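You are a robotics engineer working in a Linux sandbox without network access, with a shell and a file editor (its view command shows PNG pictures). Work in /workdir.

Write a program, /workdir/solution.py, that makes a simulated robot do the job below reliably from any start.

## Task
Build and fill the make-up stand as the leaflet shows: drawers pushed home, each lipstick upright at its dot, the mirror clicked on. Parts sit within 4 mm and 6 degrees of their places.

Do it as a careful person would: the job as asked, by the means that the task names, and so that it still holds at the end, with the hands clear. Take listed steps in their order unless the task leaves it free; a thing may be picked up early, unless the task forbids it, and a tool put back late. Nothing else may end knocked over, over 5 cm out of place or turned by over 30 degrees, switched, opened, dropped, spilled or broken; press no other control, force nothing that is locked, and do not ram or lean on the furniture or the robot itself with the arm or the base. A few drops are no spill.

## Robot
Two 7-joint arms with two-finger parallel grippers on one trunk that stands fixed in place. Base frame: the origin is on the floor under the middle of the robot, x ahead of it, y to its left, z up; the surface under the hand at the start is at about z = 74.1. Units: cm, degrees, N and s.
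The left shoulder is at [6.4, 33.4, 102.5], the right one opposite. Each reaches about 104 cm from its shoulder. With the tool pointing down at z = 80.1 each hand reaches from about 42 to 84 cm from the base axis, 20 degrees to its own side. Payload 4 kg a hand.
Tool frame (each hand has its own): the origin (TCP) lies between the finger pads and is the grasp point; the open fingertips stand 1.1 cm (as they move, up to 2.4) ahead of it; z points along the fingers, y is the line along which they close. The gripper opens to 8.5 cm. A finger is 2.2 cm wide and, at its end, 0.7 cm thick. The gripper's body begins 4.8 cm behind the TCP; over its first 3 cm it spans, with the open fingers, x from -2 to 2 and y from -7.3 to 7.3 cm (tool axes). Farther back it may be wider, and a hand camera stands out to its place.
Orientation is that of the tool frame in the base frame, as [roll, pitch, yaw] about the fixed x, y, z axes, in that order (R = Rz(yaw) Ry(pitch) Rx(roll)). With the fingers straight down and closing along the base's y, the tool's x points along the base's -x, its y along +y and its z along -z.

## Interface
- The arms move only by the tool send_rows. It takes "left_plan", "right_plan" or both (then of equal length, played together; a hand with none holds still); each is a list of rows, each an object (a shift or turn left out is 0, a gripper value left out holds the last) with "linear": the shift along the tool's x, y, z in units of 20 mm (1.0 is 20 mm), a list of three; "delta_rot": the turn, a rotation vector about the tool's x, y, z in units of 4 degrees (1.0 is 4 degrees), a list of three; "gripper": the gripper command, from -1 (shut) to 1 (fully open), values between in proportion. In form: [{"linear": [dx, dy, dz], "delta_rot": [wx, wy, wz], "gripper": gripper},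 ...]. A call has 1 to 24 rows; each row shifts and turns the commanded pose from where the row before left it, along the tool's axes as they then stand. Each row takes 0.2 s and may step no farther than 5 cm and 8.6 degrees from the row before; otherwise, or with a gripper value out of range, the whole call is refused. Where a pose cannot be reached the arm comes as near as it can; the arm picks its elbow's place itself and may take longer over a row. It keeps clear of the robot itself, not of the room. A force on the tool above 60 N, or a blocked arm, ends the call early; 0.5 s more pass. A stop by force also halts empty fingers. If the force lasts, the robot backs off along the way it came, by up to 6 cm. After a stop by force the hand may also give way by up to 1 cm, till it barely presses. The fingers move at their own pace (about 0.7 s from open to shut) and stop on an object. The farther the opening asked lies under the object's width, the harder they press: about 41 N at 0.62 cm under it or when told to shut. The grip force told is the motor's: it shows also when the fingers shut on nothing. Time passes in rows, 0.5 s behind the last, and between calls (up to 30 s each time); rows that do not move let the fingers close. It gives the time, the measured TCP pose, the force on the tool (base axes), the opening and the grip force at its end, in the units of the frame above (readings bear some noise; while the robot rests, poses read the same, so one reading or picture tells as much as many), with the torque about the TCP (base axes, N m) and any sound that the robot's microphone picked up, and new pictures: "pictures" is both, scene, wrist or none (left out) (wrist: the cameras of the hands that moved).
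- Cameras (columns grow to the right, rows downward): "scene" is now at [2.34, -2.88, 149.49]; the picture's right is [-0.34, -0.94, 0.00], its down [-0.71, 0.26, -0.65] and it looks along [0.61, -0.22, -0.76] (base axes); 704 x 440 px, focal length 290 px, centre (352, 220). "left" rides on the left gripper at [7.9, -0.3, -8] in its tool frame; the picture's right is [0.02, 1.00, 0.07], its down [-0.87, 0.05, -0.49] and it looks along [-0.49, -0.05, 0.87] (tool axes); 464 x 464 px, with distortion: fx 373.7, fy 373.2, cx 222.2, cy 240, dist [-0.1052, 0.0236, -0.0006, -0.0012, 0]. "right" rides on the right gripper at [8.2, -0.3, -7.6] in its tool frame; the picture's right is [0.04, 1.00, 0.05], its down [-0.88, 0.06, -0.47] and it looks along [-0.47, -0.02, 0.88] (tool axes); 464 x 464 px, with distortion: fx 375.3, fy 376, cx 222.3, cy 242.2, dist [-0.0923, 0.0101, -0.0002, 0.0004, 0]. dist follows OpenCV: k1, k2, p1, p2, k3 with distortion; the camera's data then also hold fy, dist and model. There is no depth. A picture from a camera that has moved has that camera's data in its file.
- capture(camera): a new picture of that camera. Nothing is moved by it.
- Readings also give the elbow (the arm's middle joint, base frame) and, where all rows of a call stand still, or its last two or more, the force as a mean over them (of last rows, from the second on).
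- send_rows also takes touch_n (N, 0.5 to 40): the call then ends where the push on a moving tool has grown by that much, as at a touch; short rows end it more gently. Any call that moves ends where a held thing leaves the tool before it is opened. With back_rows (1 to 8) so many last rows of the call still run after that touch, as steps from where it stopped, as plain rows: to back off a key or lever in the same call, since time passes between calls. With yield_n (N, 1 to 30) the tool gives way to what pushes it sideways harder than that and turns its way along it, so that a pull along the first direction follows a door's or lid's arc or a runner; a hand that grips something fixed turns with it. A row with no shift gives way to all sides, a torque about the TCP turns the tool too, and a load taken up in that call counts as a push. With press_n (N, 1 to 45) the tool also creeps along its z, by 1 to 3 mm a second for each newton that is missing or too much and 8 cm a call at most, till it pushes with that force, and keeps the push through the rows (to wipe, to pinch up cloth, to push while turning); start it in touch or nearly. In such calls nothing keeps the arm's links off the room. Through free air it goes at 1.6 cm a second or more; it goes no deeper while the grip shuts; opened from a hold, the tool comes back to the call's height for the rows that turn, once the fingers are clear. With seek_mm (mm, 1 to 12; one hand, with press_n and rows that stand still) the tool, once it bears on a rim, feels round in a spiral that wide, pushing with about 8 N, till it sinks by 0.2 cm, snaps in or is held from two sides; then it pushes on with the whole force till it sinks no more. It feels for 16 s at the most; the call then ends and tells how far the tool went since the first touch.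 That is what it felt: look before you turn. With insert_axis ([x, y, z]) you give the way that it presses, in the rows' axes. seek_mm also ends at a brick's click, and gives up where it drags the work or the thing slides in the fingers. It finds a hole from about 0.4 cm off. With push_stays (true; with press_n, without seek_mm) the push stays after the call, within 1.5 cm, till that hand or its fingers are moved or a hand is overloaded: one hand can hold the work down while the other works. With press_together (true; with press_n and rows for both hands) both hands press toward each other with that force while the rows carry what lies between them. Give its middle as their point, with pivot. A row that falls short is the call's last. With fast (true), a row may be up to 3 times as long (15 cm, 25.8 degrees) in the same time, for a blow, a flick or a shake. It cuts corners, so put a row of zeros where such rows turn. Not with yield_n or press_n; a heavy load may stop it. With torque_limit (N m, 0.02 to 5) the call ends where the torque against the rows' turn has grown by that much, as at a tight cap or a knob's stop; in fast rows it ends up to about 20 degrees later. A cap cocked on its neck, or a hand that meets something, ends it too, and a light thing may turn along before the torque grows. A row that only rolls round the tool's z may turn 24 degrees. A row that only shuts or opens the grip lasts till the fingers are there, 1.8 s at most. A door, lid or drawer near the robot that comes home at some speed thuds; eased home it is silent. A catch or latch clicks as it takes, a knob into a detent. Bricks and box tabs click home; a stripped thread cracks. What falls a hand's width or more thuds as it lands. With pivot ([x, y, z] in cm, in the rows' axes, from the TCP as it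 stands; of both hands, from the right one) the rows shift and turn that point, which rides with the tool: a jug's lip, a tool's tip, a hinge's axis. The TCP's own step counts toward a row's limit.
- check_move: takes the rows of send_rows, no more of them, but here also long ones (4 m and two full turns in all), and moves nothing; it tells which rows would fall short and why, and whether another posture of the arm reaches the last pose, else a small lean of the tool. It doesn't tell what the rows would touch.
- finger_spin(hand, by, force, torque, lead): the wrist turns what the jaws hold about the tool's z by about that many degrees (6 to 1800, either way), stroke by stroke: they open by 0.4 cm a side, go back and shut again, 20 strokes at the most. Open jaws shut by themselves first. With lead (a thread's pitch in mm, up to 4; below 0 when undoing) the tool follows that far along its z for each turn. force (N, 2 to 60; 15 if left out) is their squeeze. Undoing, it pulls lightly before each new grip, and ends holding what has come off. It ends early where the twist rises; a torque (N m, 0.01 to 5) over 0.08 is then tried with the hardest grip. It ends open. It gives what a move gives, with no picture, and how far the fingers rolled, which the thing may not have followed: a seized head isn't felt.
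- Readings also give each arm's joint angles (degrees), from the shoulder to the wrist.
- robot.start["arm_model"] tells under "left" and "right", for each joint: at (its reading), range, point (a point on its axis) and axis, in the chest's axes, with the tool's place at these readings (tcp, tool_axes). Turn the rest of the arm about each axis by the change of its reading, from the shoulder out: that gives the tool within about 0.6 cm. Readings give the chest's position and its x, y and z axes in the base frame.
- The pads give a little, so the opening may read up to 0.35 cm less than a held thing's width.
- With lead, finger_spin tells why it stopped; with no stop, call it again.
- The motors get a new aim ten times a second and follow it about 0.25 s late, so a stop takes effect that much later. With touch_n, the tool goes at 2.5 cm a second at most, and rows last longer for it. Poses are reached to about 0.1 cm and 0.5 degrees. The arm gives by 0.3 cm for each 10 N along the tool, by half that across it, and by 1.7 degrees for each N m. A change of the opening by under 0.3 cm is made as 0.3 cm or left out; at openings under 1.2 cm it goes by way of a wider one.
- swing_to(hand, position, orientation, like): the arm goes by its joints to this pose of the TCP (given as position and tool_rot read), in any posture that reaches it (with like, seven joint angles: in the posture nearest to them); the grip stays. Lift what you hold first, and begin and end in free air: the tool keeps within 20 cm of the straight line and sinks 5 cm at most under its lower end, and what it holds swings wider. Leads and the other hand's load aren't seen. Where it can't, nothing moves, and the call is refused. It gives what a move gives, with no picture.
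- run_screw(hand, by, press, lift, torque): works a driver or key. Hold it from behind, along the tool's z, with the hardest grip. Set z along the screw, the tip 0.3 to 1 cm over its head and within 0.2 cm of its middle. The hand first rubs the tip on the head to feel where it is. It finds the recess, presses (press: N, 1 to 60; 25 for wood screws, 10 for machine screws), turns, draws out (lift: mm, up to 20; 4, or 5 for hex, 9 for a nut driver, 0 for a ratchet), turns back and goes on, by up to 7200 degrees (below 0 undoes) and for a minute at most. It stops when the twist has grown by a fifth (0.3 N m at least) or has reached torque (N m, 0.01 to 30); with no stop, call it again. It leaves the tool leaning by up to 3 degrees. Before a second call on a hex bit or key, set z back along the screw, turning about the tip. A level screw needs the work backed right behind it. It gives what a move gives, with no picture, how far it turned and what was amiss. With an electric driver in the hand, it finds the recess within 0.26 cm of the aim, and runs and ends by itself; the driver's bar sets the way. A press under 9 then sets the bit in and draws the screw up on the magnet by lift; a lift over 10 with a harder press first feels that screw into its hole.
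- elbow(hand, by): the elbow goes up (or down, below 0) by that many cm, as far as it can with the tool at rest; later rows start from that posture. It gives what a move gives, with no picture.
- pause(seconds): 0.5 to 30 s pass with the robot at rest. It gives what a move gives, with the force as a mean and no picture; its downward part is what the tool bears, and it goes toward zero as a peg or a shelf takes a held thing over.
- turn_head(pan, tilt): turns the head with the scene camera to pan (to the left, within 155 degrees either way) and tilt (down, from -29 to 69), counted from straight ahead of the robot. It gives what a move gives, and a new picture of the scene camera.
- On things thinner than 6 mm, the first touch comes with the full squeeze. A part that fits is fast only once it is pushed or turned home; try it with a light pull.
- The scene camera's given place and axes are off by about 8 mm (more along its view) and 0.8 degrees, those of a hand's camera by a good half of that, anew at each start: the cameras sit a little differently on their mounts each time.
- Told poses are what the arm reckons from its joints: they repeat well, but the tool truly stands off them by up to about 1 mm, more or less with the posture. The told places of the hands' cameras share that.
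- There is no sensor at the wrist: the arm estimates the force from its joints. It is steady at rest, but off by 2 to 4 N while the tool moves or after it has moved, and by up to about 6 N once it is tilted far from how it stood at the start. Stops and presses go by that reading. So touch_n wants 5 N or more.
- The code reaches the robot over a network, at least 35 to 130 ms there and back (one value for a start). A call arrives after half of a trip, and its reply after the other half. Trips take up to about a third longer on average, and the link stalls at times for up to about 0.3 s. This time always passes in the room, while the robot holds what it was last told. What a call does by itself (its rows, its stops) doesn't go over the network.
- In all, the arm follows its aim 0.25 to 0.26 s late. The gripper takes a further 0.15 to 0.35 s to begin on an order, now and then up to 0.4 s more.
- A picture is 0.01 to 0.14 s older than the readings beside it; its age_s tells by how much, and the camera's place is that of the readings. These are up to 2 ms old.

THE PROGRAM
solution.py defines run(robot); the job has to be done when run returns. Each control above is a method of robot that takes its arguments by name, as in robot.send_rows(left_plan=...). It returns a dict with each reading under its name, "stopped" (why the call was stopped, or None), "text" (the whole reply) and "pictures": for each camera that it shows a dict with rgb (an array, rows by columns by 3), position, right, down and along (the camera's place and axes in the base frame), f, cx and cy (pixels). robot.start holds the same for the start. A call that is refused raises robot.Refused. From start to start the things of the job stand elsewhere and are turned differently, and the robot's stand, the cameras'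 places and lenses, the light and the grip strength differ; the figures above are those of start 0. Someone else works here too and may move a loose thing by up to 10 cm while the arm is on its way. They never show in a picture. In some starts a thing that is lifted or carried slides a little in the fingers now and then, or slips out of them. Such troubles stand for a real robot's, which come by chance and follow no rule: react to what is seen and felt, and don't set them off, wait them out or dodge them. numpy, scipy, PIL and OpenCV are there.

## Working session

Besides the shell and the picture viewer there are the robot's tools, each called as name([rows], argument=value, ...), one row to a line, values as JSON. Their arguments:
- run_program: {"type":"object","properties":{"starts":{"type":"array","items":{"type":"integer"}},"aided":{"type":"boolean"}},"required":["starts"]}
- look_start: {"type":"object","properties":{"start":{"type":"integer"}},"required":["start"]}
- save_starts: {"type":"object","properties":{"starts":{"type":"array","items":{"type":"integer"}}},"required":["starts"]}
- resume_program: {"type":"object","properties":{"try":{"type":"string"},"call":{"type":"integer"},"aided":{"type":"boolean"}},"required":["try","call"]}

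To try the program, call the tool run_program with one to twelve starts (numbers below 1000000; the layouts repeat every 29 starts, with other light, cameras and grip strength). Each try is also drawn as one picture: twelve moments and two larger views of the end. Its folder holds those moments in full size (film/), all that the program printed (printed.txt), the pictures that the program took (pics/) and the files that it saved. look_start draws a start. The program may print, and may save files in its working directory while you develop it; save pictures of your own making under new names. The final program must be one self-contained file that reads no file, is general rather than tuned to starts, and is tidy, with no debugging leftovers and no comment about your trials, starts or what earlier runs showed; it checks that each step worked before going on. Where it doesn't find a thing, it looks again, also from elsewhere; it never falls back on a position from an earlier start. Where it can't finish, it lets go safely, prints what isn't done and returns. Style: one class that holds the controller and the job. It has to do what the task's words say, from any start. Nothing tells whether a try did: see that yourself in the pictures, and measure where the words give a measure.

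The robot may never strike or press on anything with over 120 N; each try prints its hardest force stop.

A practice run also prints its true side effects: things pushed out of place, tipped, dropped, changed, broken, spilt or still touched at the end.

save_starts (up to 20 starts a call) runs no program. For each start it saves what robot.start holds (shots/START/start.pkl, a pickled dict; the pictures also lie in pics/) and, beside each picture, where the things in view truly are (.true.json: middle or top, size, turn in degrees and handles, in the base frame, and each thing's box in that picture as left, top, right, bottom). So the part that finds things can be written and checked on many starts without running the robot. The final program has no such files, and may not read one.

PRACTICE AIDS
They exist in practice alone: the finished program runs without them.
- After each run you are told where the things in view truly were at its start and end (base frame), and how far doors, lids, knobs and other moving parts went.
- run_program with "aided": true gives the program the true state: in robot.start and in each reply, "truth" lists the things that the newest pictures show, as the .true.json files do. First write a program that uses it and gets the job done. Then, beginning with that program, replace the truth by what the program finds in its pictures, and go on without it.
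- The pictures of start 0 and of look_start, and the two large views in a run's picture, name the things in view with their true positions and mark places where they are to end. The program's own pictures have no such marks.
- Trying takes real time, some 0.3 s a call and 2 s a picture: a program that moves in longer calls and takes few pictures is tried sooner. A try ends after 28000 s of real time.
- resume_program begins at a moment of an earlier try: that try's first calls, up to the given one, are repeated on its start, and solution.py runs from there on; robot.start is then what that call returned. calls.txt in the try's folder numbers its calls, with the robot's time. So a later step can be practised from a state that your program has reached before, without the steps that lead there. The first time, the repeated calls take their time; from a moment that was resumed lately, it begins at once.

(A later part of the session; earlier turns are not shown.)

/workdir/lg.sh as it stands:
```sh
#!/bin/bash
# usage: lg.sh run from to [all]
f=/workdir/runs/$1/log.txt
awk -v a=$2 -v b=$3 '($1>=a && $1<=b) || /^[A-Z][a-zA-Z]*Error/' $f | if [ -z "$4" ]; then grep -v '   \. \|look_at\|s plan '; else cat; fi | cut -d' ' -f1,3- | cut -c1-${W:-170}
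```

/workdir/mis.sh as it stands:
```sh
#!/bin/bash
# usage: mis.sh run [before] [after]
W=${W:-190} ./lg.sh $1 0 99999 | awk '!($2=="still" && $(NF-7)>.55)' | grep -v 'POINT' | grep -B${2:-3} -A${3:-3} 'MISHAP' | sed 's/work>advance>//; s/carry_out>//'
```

run_program(starts=[115,116,117,118,119,120,121,122])

```text
start 115: the program ran to its end; ended at 1199 s after 745 calls; force stops 0; side effects: none; picture: runs/053_start115/film.png
truly, at the start (base frame, cm): make-up stand base middle [49.0, 12.6, 75.5], turned -154.0 degrees; upright panel middle [57.7, 55.8, 78.7], turned 117.0 degrees; upright panel middle [58.5, 53.6, 78.7], turned 120.0 degrees; upright panel middle [61.2, 49.1, 78.7], turned 117.0 degrees; white back panel middle [55.9, 59.2, 78.3], turned -153.0 degrees; pink drawer middle [43.8, 26.3, 77.4], turned 111.0 degrees; pink drawer middle [68.6, 29.9, 77.4], turned -102.0 degrees; top deck middle [84.1, -2.9, 76.5], turned -113.0 degrees; ruby lipstick middle [66.7, -13.5, 78.2], turned 18.0 degrees; rose lipstick middle [54.7, -30.4, 78.2], turned 101.0 degrees; coral lipstick middle [59.8, -15.3, 78.2], turned -146.0 degrees; plum lipstick middle [63.2, -18.3, 78.2], turned -5.0 degrees; cocoa lipstick middle [58.0, -43.2, 78.2], turned -93.0 degrees; onyx lipstick middle [62.6, -3.9, 78.2], turned -34.0 degrees; black powder brush middle [49.1, -1.3, 81.5], turned -49.0 degrees; teal shadow brush middle [49.3, -5.6, 80.8], turned 149.0 degrees
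truly, at the end (base frame, cm): make-up stand base middle [49.1, 12.6, 75.5], turned -154.0 degrees; upright panel middle [59.2, 17.4, 78.9], turned 26.0 degrees; upright panel middle [49.2, 12.5, 78.9], turned 26.0 degrees; upright panel middle [39.1, 7.6, 78.9], turned 26.0 degrees; pink drawer middle [53.9, 15.7, 78.7], turned -154.0 degrees; pink drawer middle [43.8, 10.8, 78.7], turned -154.0 degrees; top deck middle [49.4, 12.1, 83.4], turned -154.0 degrees; ruby lipstick middle [57.0, 16.1, 86.3], turned 13.0 degrees; rose lipstick middle [53.9, 14.6, 86.3], turned 127.0 degrees; coral lipstick middle [50.8, 13.2, 86.3], turned -150.0 degrees; plum lipstick middle [47.7, 11.6, 86.3], turned -39.0 degrees; cocoa lipstick middle [44.7, 10.2, 86.3], turned -37.0 degrees; onyx lipstick middle [41.6, 8.6, 86.3], turned -53.0 degrees; black powder brush middle [59.9, 12.2, 88.8], turned 127.0 degrees; teal shadow brush middle [46.6, 5.7, 88.1], turned 145.0 degrees; teal shadow brush middle [56.2, 10.3, 88.1], turned -2.0 degrees
Mishap: the drawer is not home.
The stand is built and filled.
calls 745 real 1348

start 116: the program ran to its end; ended at 1162 s after 704 calls; force stops 0; side effects: none; picture: runs/053_start116/film.png
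truly, at the start (base frame, cm): make-up stand base middle [65.2, -16.5, 74.8], turned 160.0 degrees; upright panel middle [72.3, 28.7, 78.0], turned 129.0 degrees; upright panel middle [75.9, 25.0, 78.0], turned 129.0 degrees; upright panel middle [78.3, 22.0, 78.0], turned 129.0 degrees; white back panel middle [71.1, 31.0, 77.6], turned -141.0 degrees; pink drawer middle [50.4, 5.2, 76.7], turned -121.0 degrees; pink drawer middle [72.1, 2.3, 76.7], turned -85.0 degrees; top deck middle [69.4, -49.9, 75.9], turned -76.0 degrees; ruby lipstick middle [36.5, -54.4, 77.5], turned 29.0 degrees; rose lipstick middle [53.4, -45.1, 77.5], turned 79.0 degrees; coral lipstick middle [61.9, -28.7, 77.5], turned 40.0 degrees; plum lipstick middle [49.6, -62.4, 77.5], turned -172.0 degrees; cocoa lipstick middle [45.1, -27.3, 77.5], turned -4.0 degrees; onyx lipstick middle [41.9, -23.6, 77.5], turned -83.0 degrees; black powder brush middle [44.7, -36.0, 80.9], turned 147.0 degrees; teal shadow brush middle [44.5, -40.3, 80.1], turned 172.0 degrees
truly, at the end (base frame, cm): make-up stand base middle [50.3, -13.8, 74.8], turned 173.0 degrees; upright panel middle [61.5, -15.2, 78.2], turned -7.0 degrees; upright panel middle [39.0, -12.6, 78.2], turned -6.0 degrees; upright panel middle [50.3, -13.9, 78.2], turned -7.0 degrees; pink drawer middle [56.0, -13.8, 78.1], turned 173.0 degrees; pink drawer middle [44.8, -12.5, 78.1], turned 173.0 degrees; top deck middle [50.2, -14.3, 82.8], turned 173.0 degrees; ruby lipstick middle [58.9, -14.9, 85.7], turned 69.0 degrees; rose lipstick middle [55.3, -14.6, 85.7], turned 118.0 degrees; coral lipstick middle [52.0, -14.1, 85.7], turned 139.0 degrees; plum lipstick middle [48.5, -13.7, 85.7], turned -103.0 degrees; cocoa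 lipstick middle [45.1, -13.3, 85.7], turned 33.0 degrees; onyx lipstick middle [41.7, -12.9, 85.7], turned -74.0 degrees; black powder brush middle [59.2, -19.9, 88.3], turned 50.0 degrees; teal shadow brush middle [44.4, -18.2, 87.5], turned -150.0 degrees; teal shadow brush middle [55.0, -19.4, 87.5], turned -21.0 degrees
The stand is built and filled.
calls 704 real 1374

start 117: the program ran to its end; ended at 1446 s after 872 calls; force stops 0; side effects: none; picture: runs/053_start117/film.png
truly, at the start (base frame, cm): make-up stand base middle [69.8, -5.7, 74.9], turned -92.0 degrees; upright panel middle [64.8, 32.9, 78.2], turned 95.0 degrees; upright panel middle [65.2, 29.0, 78.2], turned 95.0 degrees; upright panel middle [65.6, 25.1, 78.2], turned 95.0 degrees; white back panel middle [64.5, 36.8, 77.8], turned -175.0 degrees; pink drawer middle [52.1, 0.7, 76.9], turned -50.0 degrees; pink drawer middle [71.2, 16.4, 76.9], turned -94.0 degrees; top deck middle [83.6, -39.2, 76.0], turned -69.0 degrees; ruby lipstick middle [54.0, -24.8, 77.8], turned -98.0 degrees; rose lipstick middle [62.4, -23.1, 77.8], turned 103.0 degrees; coral lipstick middle [67.6, -47.4, 77.8], turned -131.0 degrees; plum lipstick middle [60.4, -46.2, 77.8], turned -131.0 degrees; cocoa lipstick middle [54.3, -13.8, 77.8], turned -64.0 degrees; onyx lipstick middle [59.5, -32.4, 77.8], turned -111.0 degrees; black powder brush middle [48.7, -26.2, 81.2], turned -79.0 degrees; teal shadow brush middle [49.9, -30.5, 80.4], turned 128.0 degrees
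truly, at the end (base frame, cm): make-up stand base middle [61.3, -5.7, 74.9], turned -90.0 degrees; upright panel middle [61.4, -17.3, 78.4], turned 90.0 degrees; upright panel middle [61.5, 5.9, 78.4], turned 90.0 degrees; upright panel middle [61.5, -5.7, 78.4], turned 90.0 degrees; pink drawer middle [60.6, -11.5, 78.3], turned -90.0 degrees; pink drawer middle [60.7, 0.2, 78.3], turned -90.0 degrees; top deck middle [61.8, -5.7, 83.1], turned -90.0 degrees; ruby lipstick middle [61.6, 3.1, 86.1], turned -55.0 degrees; rose lipstick middle [61.5, -0.4, 86.1], turned 102.0 degrees; coral lipstick middle [61.5, -3.9, 86.1], turned -86.0 degrees; plum lipstick middle [61.5, -7.5, 86.1], turned -77.0 degrees; cocoa lipstick middle [61.5, -11.0, 86.1], turned -65.0 degrees; onyx lipstick middle [61.4, -14.4, 86.1], turned -97.0 degrees; black powder brush middle [66.5, 4.1, 88.7], turned -79.0 degrees; teal shadow brush middle [66.5, -0.2, 87.9], turned -157.0 degrees; teal shadow brush middle [66.5, -11.1, 87.9], turned 72.0 degrees
Mishap: stopped in row 5 (right hand): the held thing left the tool.
The stand is built and filled.
calls 872 real 1583

start 118: the program ran to its end; ended at 1251 s after 720 calls; force stops 0; side effects: none; picture: runs/053_start118/film.png
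truly, at the start (base frame, cm): make-up stand base middle [65.0, 18.8, 74.8], turned -78.0 degrees; upright panel middle [63.3, 59.7, 78.1], turned 135.0 degrees; upright panel middle [65.5, 58.9, 78.1], turned 136.0 degrees; pink drawer middle [45.2, 29.3, 76.8], turned -168.0 degrees; pink drawer middle [66.6, 42.1, 76.8], turned 101.0 degrees; top deck middle [85.3, -8.7, 75.9], turned -178.0 degrees; ruby lipstick middle [61.4, -8.6, 77.7], turned -128.0 degrees; rose lipstick middle [57.6, -25.6, 77.7], turned 74.0 degrees; coral lipstick middle [70.4, -21.4, 77.7], turned 24.0 degrees; plum lipstick middle [66.2, 3.2, 77.7], turned -41.0 degrees; cocoa lipstick middle [63.2, -15.8, 77.7], turned -98.0 degrees; onyx lipstick middle [65.4, -7.2, 77.7], turned -97.0 degrees; black powder brush middle [48.5, -0.1, 81.1], turned 77.0 degrees; teal shadow brush middle [49.3, -4.4, 80.3], turned -79.0 degrees; teal shadow brush middle [50.9, -13.1, 80.3], turned 103.0 degrees; black powder brush middle [50.1, -8.8, 81.1], turned 146.0 degrees
truly, at the end (base frame, cm): make-up stand base middle [62.4, 18.8, 74.8], turned -91.0 degrees; upright panel middle [62.6, 30.3, 78.3], turned 89.0 degrees; upright panel middle [62.5, 18.8, 78.3], turned 90.0 degrees; upright panel middle [62.3, 7.2, 78.3], turned 90.0 degrees; white back panel middle [68.8, 18.7, 77.9], turned -91.0 degrees; pink drawer middle [61.6, 12.9, 78.2], turned -91.0 degrees; pink drawer middle [61.8, 24.5, 78.2], turned -91.0 degrees; top deck middle [62.9, 18.7, 83.0], turned -91.0 degrees; ruby lipstick middle [62.7, 27.6, 86.0], turned -83.0 degrees; rose lipstick middle [62.7, 24.0, 86.0], turned -167.0 degrees; coral lipstick middle [62.7, 20.5, 86.0], turned 67.0 degrees; plum lipstick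 middle [62.5, 16.9, 86.0], turned -71.0 degrees; cocoa lipstick middle [62.5, 13.4, 86.0], turned -114.0 degrees; onyx lipstick middle [62.5, 9.8, 86.0], turned -54.0 degrees; black powder brush middle [67.7, 28.4, 88.6], turned 106.0 degrees; teal shadow brush middle [67.7, 24.2, 87.8], turned -34.0 degrees
The stand is built and filled.
calls 720 real 1441

start 119: the program ran to its end; ended at 1012 s after 793 calls; force stops 0; side effects: mu deck on the floor; picture: runs/053_start119/film.png
truly, at the start (base frame, cm): make-up stand base middle [72.0, -0.1, 74.8], turned -87.0 degrees; upright panel middle [75.0, 46.1, 78.0], turned 78.0 degrees; upright panel middle [74.2, 42.3, 78.0], turned 78.0 degrees; upright panel middle [73.3, 38.6, 78.0], turned 78.0 degrees; white back panel middle [75.8, 49.8, 77.6], turned 168.0 degrees; pink drawer middle [53.3, 7.8, 76.7], turned -66.0 degrees; pink drawer middle [71.8, 25.8, 76.7], turned -13.0 degrees; top deck middle [74.5, -37.0, 75.9], turned 76.0 degrees; ruby lipstick middle [56.8, -6.8, 77.5], turned -132.0 degrees; rose lipstick middle [63.1, -18.2, 77.5], turned -139.0 degrees; coral lipstick middle [63.8, -32.9, 77.5], turned 57.0 degrees; plum lipstick middle [62.1, -44.4, 77.5], turned 23.0 degrees; cocoa lipstick middle [56.8, -16.6, 77.5], turned -79.0 degrees; onyx lipstick middle [60.2, -30.4, 77.5], turned -50.0 degrees; black powder brush middle [51.6, -12.1, 80.9], turned -61.0 degrees; teal shadow brush middle [49.0, -31.1, 80.1], turned -165.0 degrees
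truly, at the end (base frame, cm): make-up stand base middle [57.3, 5.8, 74.8], turned -101.0 degrees; upright panel middle [55.2, -5.2, 78.2], turned 79.0 degrees; upright panel middle [57.3, 5.8, 78.2], turned 79.0 degrees; upright panel middle [59.4, 17.0, 78.2], turned 79.0 degrees; white back panel middle [63.4, 4.6, 77.7], turned -101.0 degrees; pink drawer middle [54.1, 28.1, 76.7], turned -111.0 degrees; pink drawer middle [71.8, 25.8, 76.7], turned -13.0 degrees; top deck middle [32.4, -72.0, 1.9], turned 74.0 degrees; ruby lipstick middle [58.0, -24.0, 77.5], turned -177.0 degrees; rose lipstick middle [63.1, -18.2, 77.5], turned -139.0 degrees; coral lipstick middle [63.8, -32.9, 77.5], turned 57.0 degrees; plum lipstick middle [62.1, -44.4, 77.5], turned 23.0 degrees; cocoa lipstick middle [56.8, -16.6, 77.5], turned -79.0 degrees; onyx lipstick middle [60.2, -30.4, 77.5], turned -50.0 degrees; black powder brush middle [51.6, -12.1, 80.9], turned -61.0 degrees; teal shadow brush middle [49.0, -31.1, 80.1], turned -165.0 degrees
Mishap: the back panel does not sit right.
Mishap: there is no free way for the right arm.
Mishap: there is no free way for the right arm.
Mishap: there is no free way for the right arm.
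Mishap: the deck cannot be put down.
Mishap: the deck cannot be put down.
Mishap: the deck cannot be put down.
Mishap: the deck cannot be put down.
Not done: deck, 14 more.
calls 793 real 1434

start 120: the program ran to its end; ended at 1465 s after 903 calls; force stops 0; side effects: none; picture: runs/053_start120/film.png
truly, at the start (base frame, cm): make-up stand base middle [73.0, -6.4, 73.9], turned 172.0 degrees; upright panel middle [63.2, 40.1, 77.2], turned 101.0 degrees; upright panel middle [63.9, 36.2, 77.2], turned 101.0 degrees; upright panel middle [64.7, 32.4, 77.2], turned 101.0 degrees; white back panel middle [62.4, 43.9, 76.9], turned -169.0 degrees; pink drawer middle [48.3, 10.4, 75.9], turned -168.0 degrees; pink drawer middle [62.1, 17.3, 75.9], turned 167.0 degrees; top deck middle [75.7, -40.4, 75.1], turned -55.0 degrees; ruby lipstick middle [62.0, -17.3, 76.8], turned -80.0 degrees; rose lipstick middle [58.5, -27.6, 76.8], turned -75.0 degrees; coral lipstick middle [44.0, -37.4, 76.8], turned -60.0 degrees; plum lipstick middle [77.4, -19.0, 76.8], turned -104.0 degrees; cocoa lipstick middle [59.1, -41.4, 76.8], turned -115.0 degrees; onyx lipstick middle [51.4, -32.1, 76.8], turned -53.0 degrees; black powder brush middle [48.8, -8.0, 80.2], turned 79.0 degrees; teal shadow brush middle [47.7, -12.2, 79.4], turned -125.0 degrees
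truly, at the end (base frame, cm): make-up stand base middle [55.1, 5.8, 73.9], turned 144.0 degrees; upright panel middle [45.8, 12.6, 77.5], turned -37.0 degrees; upright panel middle [55.1, 5.8, 77.5], turned -36.0 degrees; white back panel middle [51.3, 0.6, 77.0], turned 144.0 degrees; top deck middle [54.8, 5.4, 82.1], turned 144.0 degrees; coral lipstick middle [56.5, 4.6, 85.1], turned -23.0 degrees; plum lipstick middle [53.5, 6.7, 85.1], turned 29.0 degrees; cocoa lipstick middle [50.7, 8.8, 85.1], turned -62.0 degrees; onyx lipstick middle [47.9, 10.9, 85.1], turned -12.0 degrees; black powder brush middle [44.2, 7.5, 87.7], turned 103.0 degrees; teal shadow brush middle [56.5, -1.5, 86.9], turned -115.0 degrees; teal shadow brush middle [47.6, 5.0, 86.9], turned 91.0 degrees; black powder brush middle [59.9, -4.1, 87.7], turned -101.0 degrees; gold mirror stem middle [52.0, 1.7, 85.2], turned 144.0 degrees; round mirror middle [52.0, 1.7, 92.7], turned -38.0 degrees; mirror rest middle [46.0, 28.8, 74.2], turned -112.0 degrees
Mishap: the back panel does not sit right.
The stand is built and filled.
calls 903 real 1680

start 121: the program ran to its end; ended at 1424 s after 858 calls; force stops 0; side effects: none; picture: runs/053_start121/film.png
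truly, at the start (base frame, cm): make-up stand base middle [64.5, 7.7, 74.6], turned -163.0 degrees; upright panel middle [59.2, 48.0, 77.9], turned 64.0 degrees; upright panel middle [58.4, 44.0, 77.9], turned 64.0 degrees; upright panel middle [56.7, 40.6, 77.9], turned 64.0 degrees; white back panel middle [61.8, 51.0, 77.5], turned -26.0 degrees; pink drawer middle [50.2, 23.8, 76.6], turned -41.0 degrees; pink drawer middle [70.0, 32.8, 76.6], turned -52.0 degrees; top deck middle [93.9, -7.4, 75.7], turned -88.0 degrees; ruby lipstick middle [80.3, -30.5, 77.4], turned -38.0 degrees; rose lipstick middle [64.8, -2.4, 77.4], turned 43.0 degrees; coral lipstick middle [77.9, -24.2, 77.4], turned 69.0 degrees; plum lipstick middle [68.8, -12.1, 77.4], turned 77.0 degrees; cocoa lipstick middle [59.5, -11.4, 77.4], turned 161.0 degrees; onyx lipstick middle [66.7, -22.1, 77.4], turned 56.0 degrees; black powder brush middle [55.0, -19.7, 80.8], turned 14.0 degrees; teal shadow brush middle [61.7, -37.9, 80.0], turned -161.0 degrees
truly, at the end (base frame, cm): make-up stand base middle [59.8, 7.0, 74.6], turned -119.0 degrees; upright panel middle [65.4, 17.0, 78.1], turned 61.0 degrees; upright panel middle [59.9, 7.0, 78.1], turned 61.0 degrees; upright panel middle [54.4, -3.0, 78.1], turned 61.0 degrees; white back panel middle [65.4, 3.9, 77.6], turned -119.0 degrees; pink drawer middle [56.4, 2.5, 78.0], turned -119.0 degrees; pink drawer middle [61.9, 12.5, 78.0], turned -119.0 degrees; top deck middle [60.3, 6.8, 82.7], turned -119.0 degrees; ruby lipstick middle [64.2, 14.7, 85.6], turned 8.0 degrees; rose lipstick middle [62.6, 11.6, 85.6], turned 134.0 degrees; coral lipstick middle [60.9, 8.5, 85.6], turned 116.0 degrees; plum lipstick middle [59.2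, 5.5, 85.6], turned 93.0 degrees; cocoa lipstick middle [57.6, 2.3, 85.6], turned 133.0 degrees; onyx lipstick middle [56.0, -0.7, 85.6], turned 87.0 degrees; black powder brush middle [69.1, 13.1, 88.3], turned 16.0 degrees; teal shadow brush middle [61.8, -0.1, 87.5], turned -115.0 degrees
Mishap: the stand is not where it was.
Mishap: the right arm did not follow its way.
The stand is built and filled.
calls 858 real 1642

start 122: the program ran to its end; ended at 890 s after 569 calls; force stops 1, the hardest at 60 N; side effects: none; picture: runs/053_start122/film.png
truly, at the start (base frame, cm): make-up stand base middle [70.1, 14.7, 74.7], turned 104.0 degrees; upright panel middle [57.5, 60.6, 78.1], turned 100.0 degrees; upright panel middle [58.1, 56.7, 78.1], turned 100.0 degrees; upright panel middle [58.8, 52.8, 78.1], turned -80.0 degrees; white back panel middle [55.2, 65.7, 77.7], turned -172.0 degrees; pink drawer middle [48.6, 30.5, 76.7], turned -77.0 degrees; pink drawer middle [66.5, 38.1, 76.7], turned -56.0 degrees; top deck middle [88.4, -17.0, 75.8], turned 153.0 degrees; ruby lipstick middle [65.1, -27.2, 77.6], turned 71.0 degrees; rose lipstick middle [63.7, -17.6, 77.6], turned 42.0 degrees; coral lipstick middle [75.0, -1.9, 77.6], turned -17.0 degrees; plum lipstick middle [69.2, -4.6, 77.6], turned -105.0 degrees; cocoa lipstick middle [60.3, -0.4, 77.6], turned 167.0 degrees; onyx lipstick middle [65.0, -9.6, 77.6], turned -68.0 degrees; black powder brush middle [54.1, -3.5, 81.1], turned -117.0 degrees; teal shadow brush middle [55.3, -7.8, 80.3], turned -36.0 degrees
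truly, at the end (base frame, cm): make-up stand base middle [61.3, 11.6, 74.7], turned -167.0 degrees; upright panel middle [49.9, 8.8, 78.3], turned -166.0 degrees; upright panel middle [61.3, 11.5, 78.3], turned 13.0 degrees; upright panel middle [72.7, 14.2, 78.3], turned -166.0 degrees; white back panel middle [58.9, 57.1, 74.3], turned -170.0 degrees; pink drawer middle [48.6, 30.5, 76.7], turned -77.0 degrees; pink drawer middle [67.9, 34.7, 76.7], turned -69.0 degrees; top deck middle [88.4, -17.0, 75.8], turned 153.0 degrees; ruby lipstick middle [65.1, -27.2, 77.6], turned 71.0 degrees; rose lipstick middle [63.7, -17.6, 77.6], turned 42.0 degrees; coral lipstick middle [75.0, -1.9, 77.6], turned -17.0 degrees; plum lipstick middle [69.2, -4.6, 77.6], turned -105.0 degrees; cocoa lipstick middle [60.3, -0.4, 77.6], turned 167.0 degrees; onyx lipstick middle [65.0, -9.6, 77.6], turned -68.0 degrees; black powder brush middle [54.1, -3.5, 81.1], turned -117.0 degrees; teal shadow brush middle [55.3, -7.8, 80.3], turned -36.0 degrees
Mishap: the back panel is not where it was.
Mishap: stopped in row 1 (left hand): the held thing left the tool.
Mishap: the fingers did not close on the back panel.
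Mishap: the fingers did not close on the back panel.
Mishap: stopped in row 2 (left hand): the force on the tool passed its limit at 60 N (the readings are from after the stop).
Mishap: stopped in row 1 (left hand): the held thing left the tool.
Mishap: stopped in row 2 (left hand): the held thing left the tool.
Not done: back panel, 15 more.
calls 569 real 961
```

```bash
cd /workdir && W=230 ./mis.sh 053_start119 10 1 | head -70
```

```text
199 measure upright 0.70 [-0.03 -0.08 0 -0.03 0.23 -0.04] base 0.76 [0 0.01 0.02 -0.01 -0.01 0.05] [-0.05 0.02 0.04 -0.02 -0.07 -0.04]
203 measure upright 0.62 [0.06 0.02 0.04 -0.32 -0.61 -0.28] base 0.79 [0.02 -0.01 -0.01 0.02 0 0] [-0.06 0.01 0.02 0 -0.05 -0.05]
203 PLACED upright [-0.04 -0.01 0.02 0.25 -0.13 -0.06]
203 CHOSEN back panel left [-5 0 5.5] 0 2.63 3.00 left [-5 0 5.5] 0 2.31 3.00 meet None cost 4.94
208 measure back panel 0.88 [0 0 0 0.03 0.02 -0.01]
219 measure back panel 0.84 [-0.12 0 -0.02 -0.03 0.07 0] base 0.77 [0 -0.02 -0.05 0.05 0.07 -0.02] [-0.03 0.02 -0.03 0.07 -0.1 -0.02]
222 short back panel 0.04
227 measure back panel 0.82 [0.1 0.01 -0.12 -0.06 0.01 -0.03] base 0.74 [-0.03 0.01 0.02 0.05 -0.05 -0.14] [-0.03 -0.05 -0.03 0.08 0 -0.02]
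231 measure back panel 0.83 [-0.03 -0.02 0.08 5.13 -0.03 0.01] base 0.78 [0.03 -0.03 -0.03 -0.03 -0.02 0] [-0.01 -0.05 -0.01 0.09 0.05 0.02]
231 PLACED back panel [0.06 0.33 -0.08 -5.35 0.01 -0.02]
231 MISHAP the back panel does not sit right carry_out
272 measure base 0.73 [0.03 0.03 0 -0.09 0.07 -0.01] [0 0.01 0 0 0.02 0.09] [0.02 -0.01 0.04 -0.06 -0.03 0.07] [0.03 -0.01 0 -0.03 0.05 0]
--
304 CHOSEN deck right [-2.8 -0.3 2.3] 0 7.79 6.40 right [-2.8 -0.3 2.3] 0 3.27 6.40 meet None cost 11.06
310 measure deck 0.76 [0 0 0 0.02 -0.01 0]
315 measure deck 0.24 [-0.01 0 0.01 0.05 -0.02 0.08]
315 measure deck 0.65 [0 0.02 0 0.14 -0.01 0.09]
315 travel fault right 15.27 ease -15.27 [42 73 0 7 0 100 36] 29 31 over 0.00 [74.4 -39.74 80.49 179.8 0.1 -104.1] [58.76 15.05 89.83 179.7 -0.5 78.4]
329 measure deck 0.72 [0 -0.01 0.02 -0.08 -0.09 -0.06] base 0.66 [0.02 0 -0.02 -0.03 -0.02 -0.04] [0 -0.02 -0.03 -0.07 -0.03 0.03]
329 SWUNG deck [-0.22 -0.14 -1.04 1.01 6.39 -1.04] 1.00
329 travel fault right 21.40 ease -21.40 [45 75 0 1 7 106 36] 7 10 over 0.00 [58.82 15.08 89.26 -179.9 -0.3 78.1] [58.85 15.25 89.81 -179.3 6 79.4]
334 TANGLED right [42.2 75.3 -7.6 1.2 7.8 102.9 36.2] [58.85 15.25 89.81 -179.3 6 79.4]
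386 travel fault right 30 [58.82 15.08 89.26 -179.9 -0.3 78.1] [58.85 15.25 89.81 -179.3 6 79.4]
386 MISHAP there is no free way for the right arm insert>poise>travel>cross>plan_travel
416 measure base 0.70 [-0.03 0.02 -0.04 -0.09 -0.03 0.09] [0.02 0.01 -0.04 0.1 -0.07 0.02] [0.02 0.01 -0.04 0.1 -0.08 0.02] [0 -0.02 0 -0.02 0.05 0.01]
--
424 still shadow brush 0.00 0.00 [0 0 0 0 0 0]
431 measure shadow brush 0.86 [0.03 -0.04 -0.04 -0.05 0.09 0] [-0.01 0.02 0.01 -0.03 -0.01 0]
431 still shadow brush 0.00 0.00 [0 0 0 0 0 0]
436 measure shadow brush 0.75 [0.01 -0.03 -0.01 -0.1 -0.45 0] [0.02 0 0 -0.01 0.02 0]
436 still post 0.32 5.73 [-0.04 0.18 0 -0.36 -0.08 -0.03]
444 measure post 0.68 [-0.02 -0.03 0 0.2 0.4 0.17] [-0.01 0 -0.01 0.01 -0.01 0]
445 measure deck 0.69 [0 0 0 -0.05 0.01 -0.04]
445 travel fault right 21.40 ease -21.40 [45 71 0 1 7 117 37] 15 19 over 0.00 [44.11 -44.03 108.52 179.6 -0.5 0.2] [58.83 15.49 89.75 179.9 10.7 79.5]
449 TANGLED right [-6.8 11.3 11.8 86.8 -2.2 81.8 18.9] [58.83 15.49 89.75 179.9 10.7 79.5]
501 travel fault right 30 [44.11 -44.03 108.52 179.6 -0.5 0.2] [58.83 15.49 89.75 179.9 10.7 79.5]
501 MISHAP there is no free way for the right arm insert>poise>travel>cross>plan_travel
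528 measure base 0.73 [-0.03 0.07 -0.02 0.04 0.04 0.04] [0.03 -0.04 -0.02 0.07 -0.01 0.02] [0.03 -0.04 -0.02 0.07 -0.01 0.01] [0.03 -0.01 0.03 -0.02 0.07 0.02]
--
531 ELBOW left [34 43 -36 73 28 42 85] [53 38 0 74 -11 39 112]
537 measure shadow brush 0.89 [-0.02 -0.02 -0.01 0 -0.21 0] [0.01 0.01 0 -0.01 0.02 0]
537 still shadow brush 0.00 0.00 [0 0 0 0 0 0]
542 measure shadow brush 0.83 [0.04 0.04 -0.03 0.56 0.46 0] [-0.03 -0.01 0 0.01 -0.04 -0.01]
542 still post 0.41 7.24 [-0.07 0.05 0.01 -0.09 -0.14 -0.02]
550 measure post 0.69 [-0.02 0.04 -0.05 0.24 -0.12 -0.42] [-0.02 -0.01 0 0.01 -0.02 0]
551 measure deck 0.69 [0 0 0 0 0 0]
551 travel fault right 21.40 ease -21.40 [45 77 0 1 7 112 36] 18 19 over 0.00 [44.11 -44.03 108.52 179.6 -0.5 0.2] [58.86 15.53 89.76 179.8 11.3 79.4]
555 TANGLED right [-6.8 11.3 11.8 86.8 -2.2 81.8 18.9] [58.86 15.53 89.76 179.8 11.3 79.4]
607 travel fault right 30 [44.11 -44.03 108.52 179.6 -0.5 0.2] [58.86 15.53 89.76 179.8 11.3 79.4]
607 MISHAP there is no free way for the right arm insert>poise>travel>cross>plan_travel
630 ELBOW left [99 20 67 112 -1 40 -128] [48 12 0 110 31 46 -160]
633 measure base 0.68 [-0.01 0 0.01 0.03 -0.12 0.06] [0.03 0.01 -0.01 -0.03 -0.05 -0.07] [0.02 0 -0.03 -0.01 0.01 -0.02] [0.01 0.01 -0.02 -0.01 0.01 -0.03]
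638 measure upright 0.57 [-0.03 -0.01 -0.01 -0.36 0.11 -0.18] [0.02 0.01 0.01 -0.01 0.04 0.01]
638 still plum lipstick 0.00 0.00 [0 0 0 0 0 0]
643 measure plum lipstick 0.83 [-0.09 -0.18 -0.03 0.23 0.22 0] [0 0.01 -0.01 -0.01 0 0]
643 MISHAP the deck cannot be put down take_stock>lay_down
676 measure base 0.72 [0.01 0 0.01 -0.07 0 0.03] [0.03 -0.01 0.01 0 0.02 -0.04] [0.02 0.01 0.01 0 0.02 0.01] [0.01 0.05 0 -0.05 -0.04 0.01]
676 still shadow brush 0.00 0.00 [0 0 0 0 0 0]
678 ELBOW left [-6 53 -38 72 -24 54 76] [12 47 0 73 -55 67 94]
685 measure shadow brush 0.85 [-0.02 0.03 -0.02 0.09 0.43 0] [-0.02 0.02 0.01 -0.02 -0.03 0]
685 still shadow brush 0.00 0.00 [0 0 0 0 0 0]
690 measure shadow brush 0.73 [0 -0.07 -0.01 -0.27 -0.42 0] [0.02 0.01 0 -0.02 0.02 0]
690 MISHAP the deck cannot be put down take_stock>lay_down
720 measure base 0.73 [-0.01 0.02 0.01 -0.03 0.03 0.02] [-0.01 -0.01 -0.03 0.03 0 0] [-0.01 -0.01 -0.02 0.03 0 0.01] [0 0.01 0.02 -0.01 0 0.02]
720 still shadow brush 0.00 0.00 [0 0 0 0 0 0]
723 ELBOW left [36 43 -33 73 24 41 88] [53 38 0 74 -11 39 111]
729 measure shadow brush 0.88 [-0.01 0.01 0 -0.01 -0.03 0] [0.01 0 0 -0.01 0.01 0]
729 still shadow brush 0.00 0.00 [0 0 0 0 0 0]
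734 measure shadow brush 0.81 [0.03 0.02 0 0.47 0.37 0] [-0.02 -0.03 0 0.03 -0.03 0]
734 still post 0.29 5.05 [-0.04 0.14 0 -0.26 -0.07 -0.03]
```

```bash
cd /workdir && W=200 ./mis.sh 053_start122 6 0 | head -90
```

```text
146 short upright 0.02
151 measure upright 0.73 [0 0.12 0.04 0.88 0.04 0.01] base 0.72 [-0.02 0.09 -0.02 -0.03 -0.03 0.2] [-0.01 -0.07 0.07 0.1 -0.03 -0.1]
155 measure upright 0.82 [-0.02 -0.1 -0.08 -1.15 -0.33 0.04] base 0.72 [0.16 0.01 -0.05 -0.12 -0.11 -0.06] [0.05 0 0.01 0.06 0.05 -0.02]
155 PLACED upright [-0.15 -0.02 -0.07 0.14 0.17 0.27]
155 CHOSEN back panel left [2.5 0 5.5] 0 1.21 3.00 left [2.5 0 5.5] 0 2.77 3.00 meet None cost 3.97
179 measure back panel 0.31 [0.03 -0.01 0.01 -0.06 -0.08 -0.01] [-0.01 0.04 0 -0.08 -0.02 0.01] [-0.01 -0.01 0 0.02 -0.01 0] [0 0 0 -0.02 0.01 -0.02]
179 MISHAP the back panel is not where it was approach
--
224 still back panel 0.34 294.66 [0.2 0.45 0.1 0.05 -0.16 4.45]
231 measure back panel 0.20 [-0.15 0.72 0.04 0.36 0.23 0.17] [0 0.01 0 -0.02 0 0]
237 likeliest back panel 0.56 1 [54.55 73.39 74.15]
237 REFOUND back panel [54.55 73.39 74.23 85.5 0 7.8]
237 CHOSEN back panel left [8 0 3.27] 0 33.24 8.50 right [-5 0 5.5] 0 2.22 3.00 meet [51.83 -1.55 91.45 -36.7 32 121.3] cost 59.25
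242 measure back panel 0.92 [0 -0.06 0 0.26 0.03 -0.3]
247 MISHAP stopped in row 1 (left hand): the held thing left the tool fetch>grasp>set_opening>play
--
285 still back panel 0.43 235.68 [-0.2 0.16 0.72 -1.87 -1.05 1.07]
293 measure back panel 0.24 [-0.38 -0.04 0.1 -0.19 -0.03 -0.44] [0.03 0.03 -0.01 -0.05 0.07 0.01]
299 likeliest back panel 0.59 1 [56.21 64.89 74.43]
299 REFOUND back panel [56.21 64.89 74.6 93 -0.1 -170.7]
299 CHOSEN back panel left [-8 0 3.27] 0 23.19 8.50 right [-5 0 5.5] 0 2.28 3.00 meet [45.34 3.42 91.81 -70.3 11.8 -156.6] cost 48.51
304 measure back panel 0.91 [0 -0.05 0 0.13 0 0.23]
311 MISHAP the fingers did not close on the back panel fetch>grasp
--
349 still back panel 0.34 251.34 [0.09 0.04 -0.44 -0.14 -0.23 0.56]
358 measure back panel 0.23 [0.03 0.05 -0.58 0.22 0.07 0.53] [-0.07 0.01 0.04 -0.03 -0.12 0]
364 likeliest back panel 0.58 5 [55.58 68.72 74.01]
364 REFOUND back panel [55.58 68.72 74.24 85.9 0 10.4]
364 CHOSEN back panel left [8 0 3.27] 0 29.67 8.50 right [-5 0 5.5] 0 2.30 3.00 meet [66.66 0.58 89.95 -24.8 9.6 155.6] cost 56.59
369 measure back panel 0.85 [-0.02 -0.04 0 0.21 0 -0.08]
376 MISHAP the fingers did not close on the back panel fetch>grasp
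--
412 still back panel 0.30 271.12 [-0.19 0.07 0.54 -0.65 -0.37 0.1]
420 measure back panel 0.24 [-0.26 0.02 0.57 -0.88 0.2 -0.63] [-0.03 0.02 0.03 -0.04 -0.05 0]
426 likeliest back panel 0.59 4 [56.27 66.1 73.97]
426 REFOUND back panel [56.27 66.1 74.26 86.2 0.1 9.8]
426 CHOSEN back panel left [8 0 3.27] 0 26.25 8.50 right [-5 0 5.5] 0 2.41 3.00 meet [58.66 0.58 89.95 -24.8 9.6 155.6] cost 52.48
431 measure back panel 0.91 [0 -0.05 0 0.23 0.02 -0.26]
436 MISHAP stopped in row 2 (left hand): the force on the tool passed its limit at 60 N (the readings are from after the stop) fetch>grasp>set_opening>play
--
475 still back panel 0.42 292.85 [-0.47 0.1 1.15 0.06 0.68 -0.74]
482 measure back panel 0.24 [-0.34 0.01 0.03 -0.51 -0.94 -0.09] [0.02 0 0 -0.01 0.03 -0.01]
488 likeliest back panel 0.58 1 [57 64.06 74]
488 REFOUND back panel [57 64.06 74.25 86.2 0.1 12]
488 CHOSEN back panel left [8 0 3.27] -15 31.05 8.50 right [-5 0 5.5] 0 2.43 3.00 meet [58.73 1.07 90.14 -26.6 15 167.4] cost 58.41
493 measure back panel 0.84 [-0.02 -0.03 0 0.19 0 -0.1]
498 MISHAP stopped in row 1 (left hand): the held thing left the tool fetch>grasp>set_opening>play
--
547 measure back panel 0.36 [-0.28 0.03 1.04 -0.06 0.24 0.4] [0.02 -0.01 -0.01 0.02 0.04 0]
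553 likeliest back panel 0.55 1 [57.36 62.12 73.93]
553 REFOUND back panel [57.36 62.12 74.25 86.1 -0.1 17.5]
553 CHOSEN back panel left [-8 0 3.27] 0 28.58 8.50 right [-5 0 5.5] 0 2.45 3.00 meet [45.34 3.42 91.81 -70.3 11.8 -156.6] cost 54.03
557 ELBOW left [-39 65 -36 45 29 77 -3] [-28 60 0 47 -4 74 11]
559 measure back panel 0.94 [-0.01 -0.04 0 0.21 0 0.1]
564 MISHAP stopped in row 2 (left hand): the held thing left the tool fetch>grasp>set_opening>play
```

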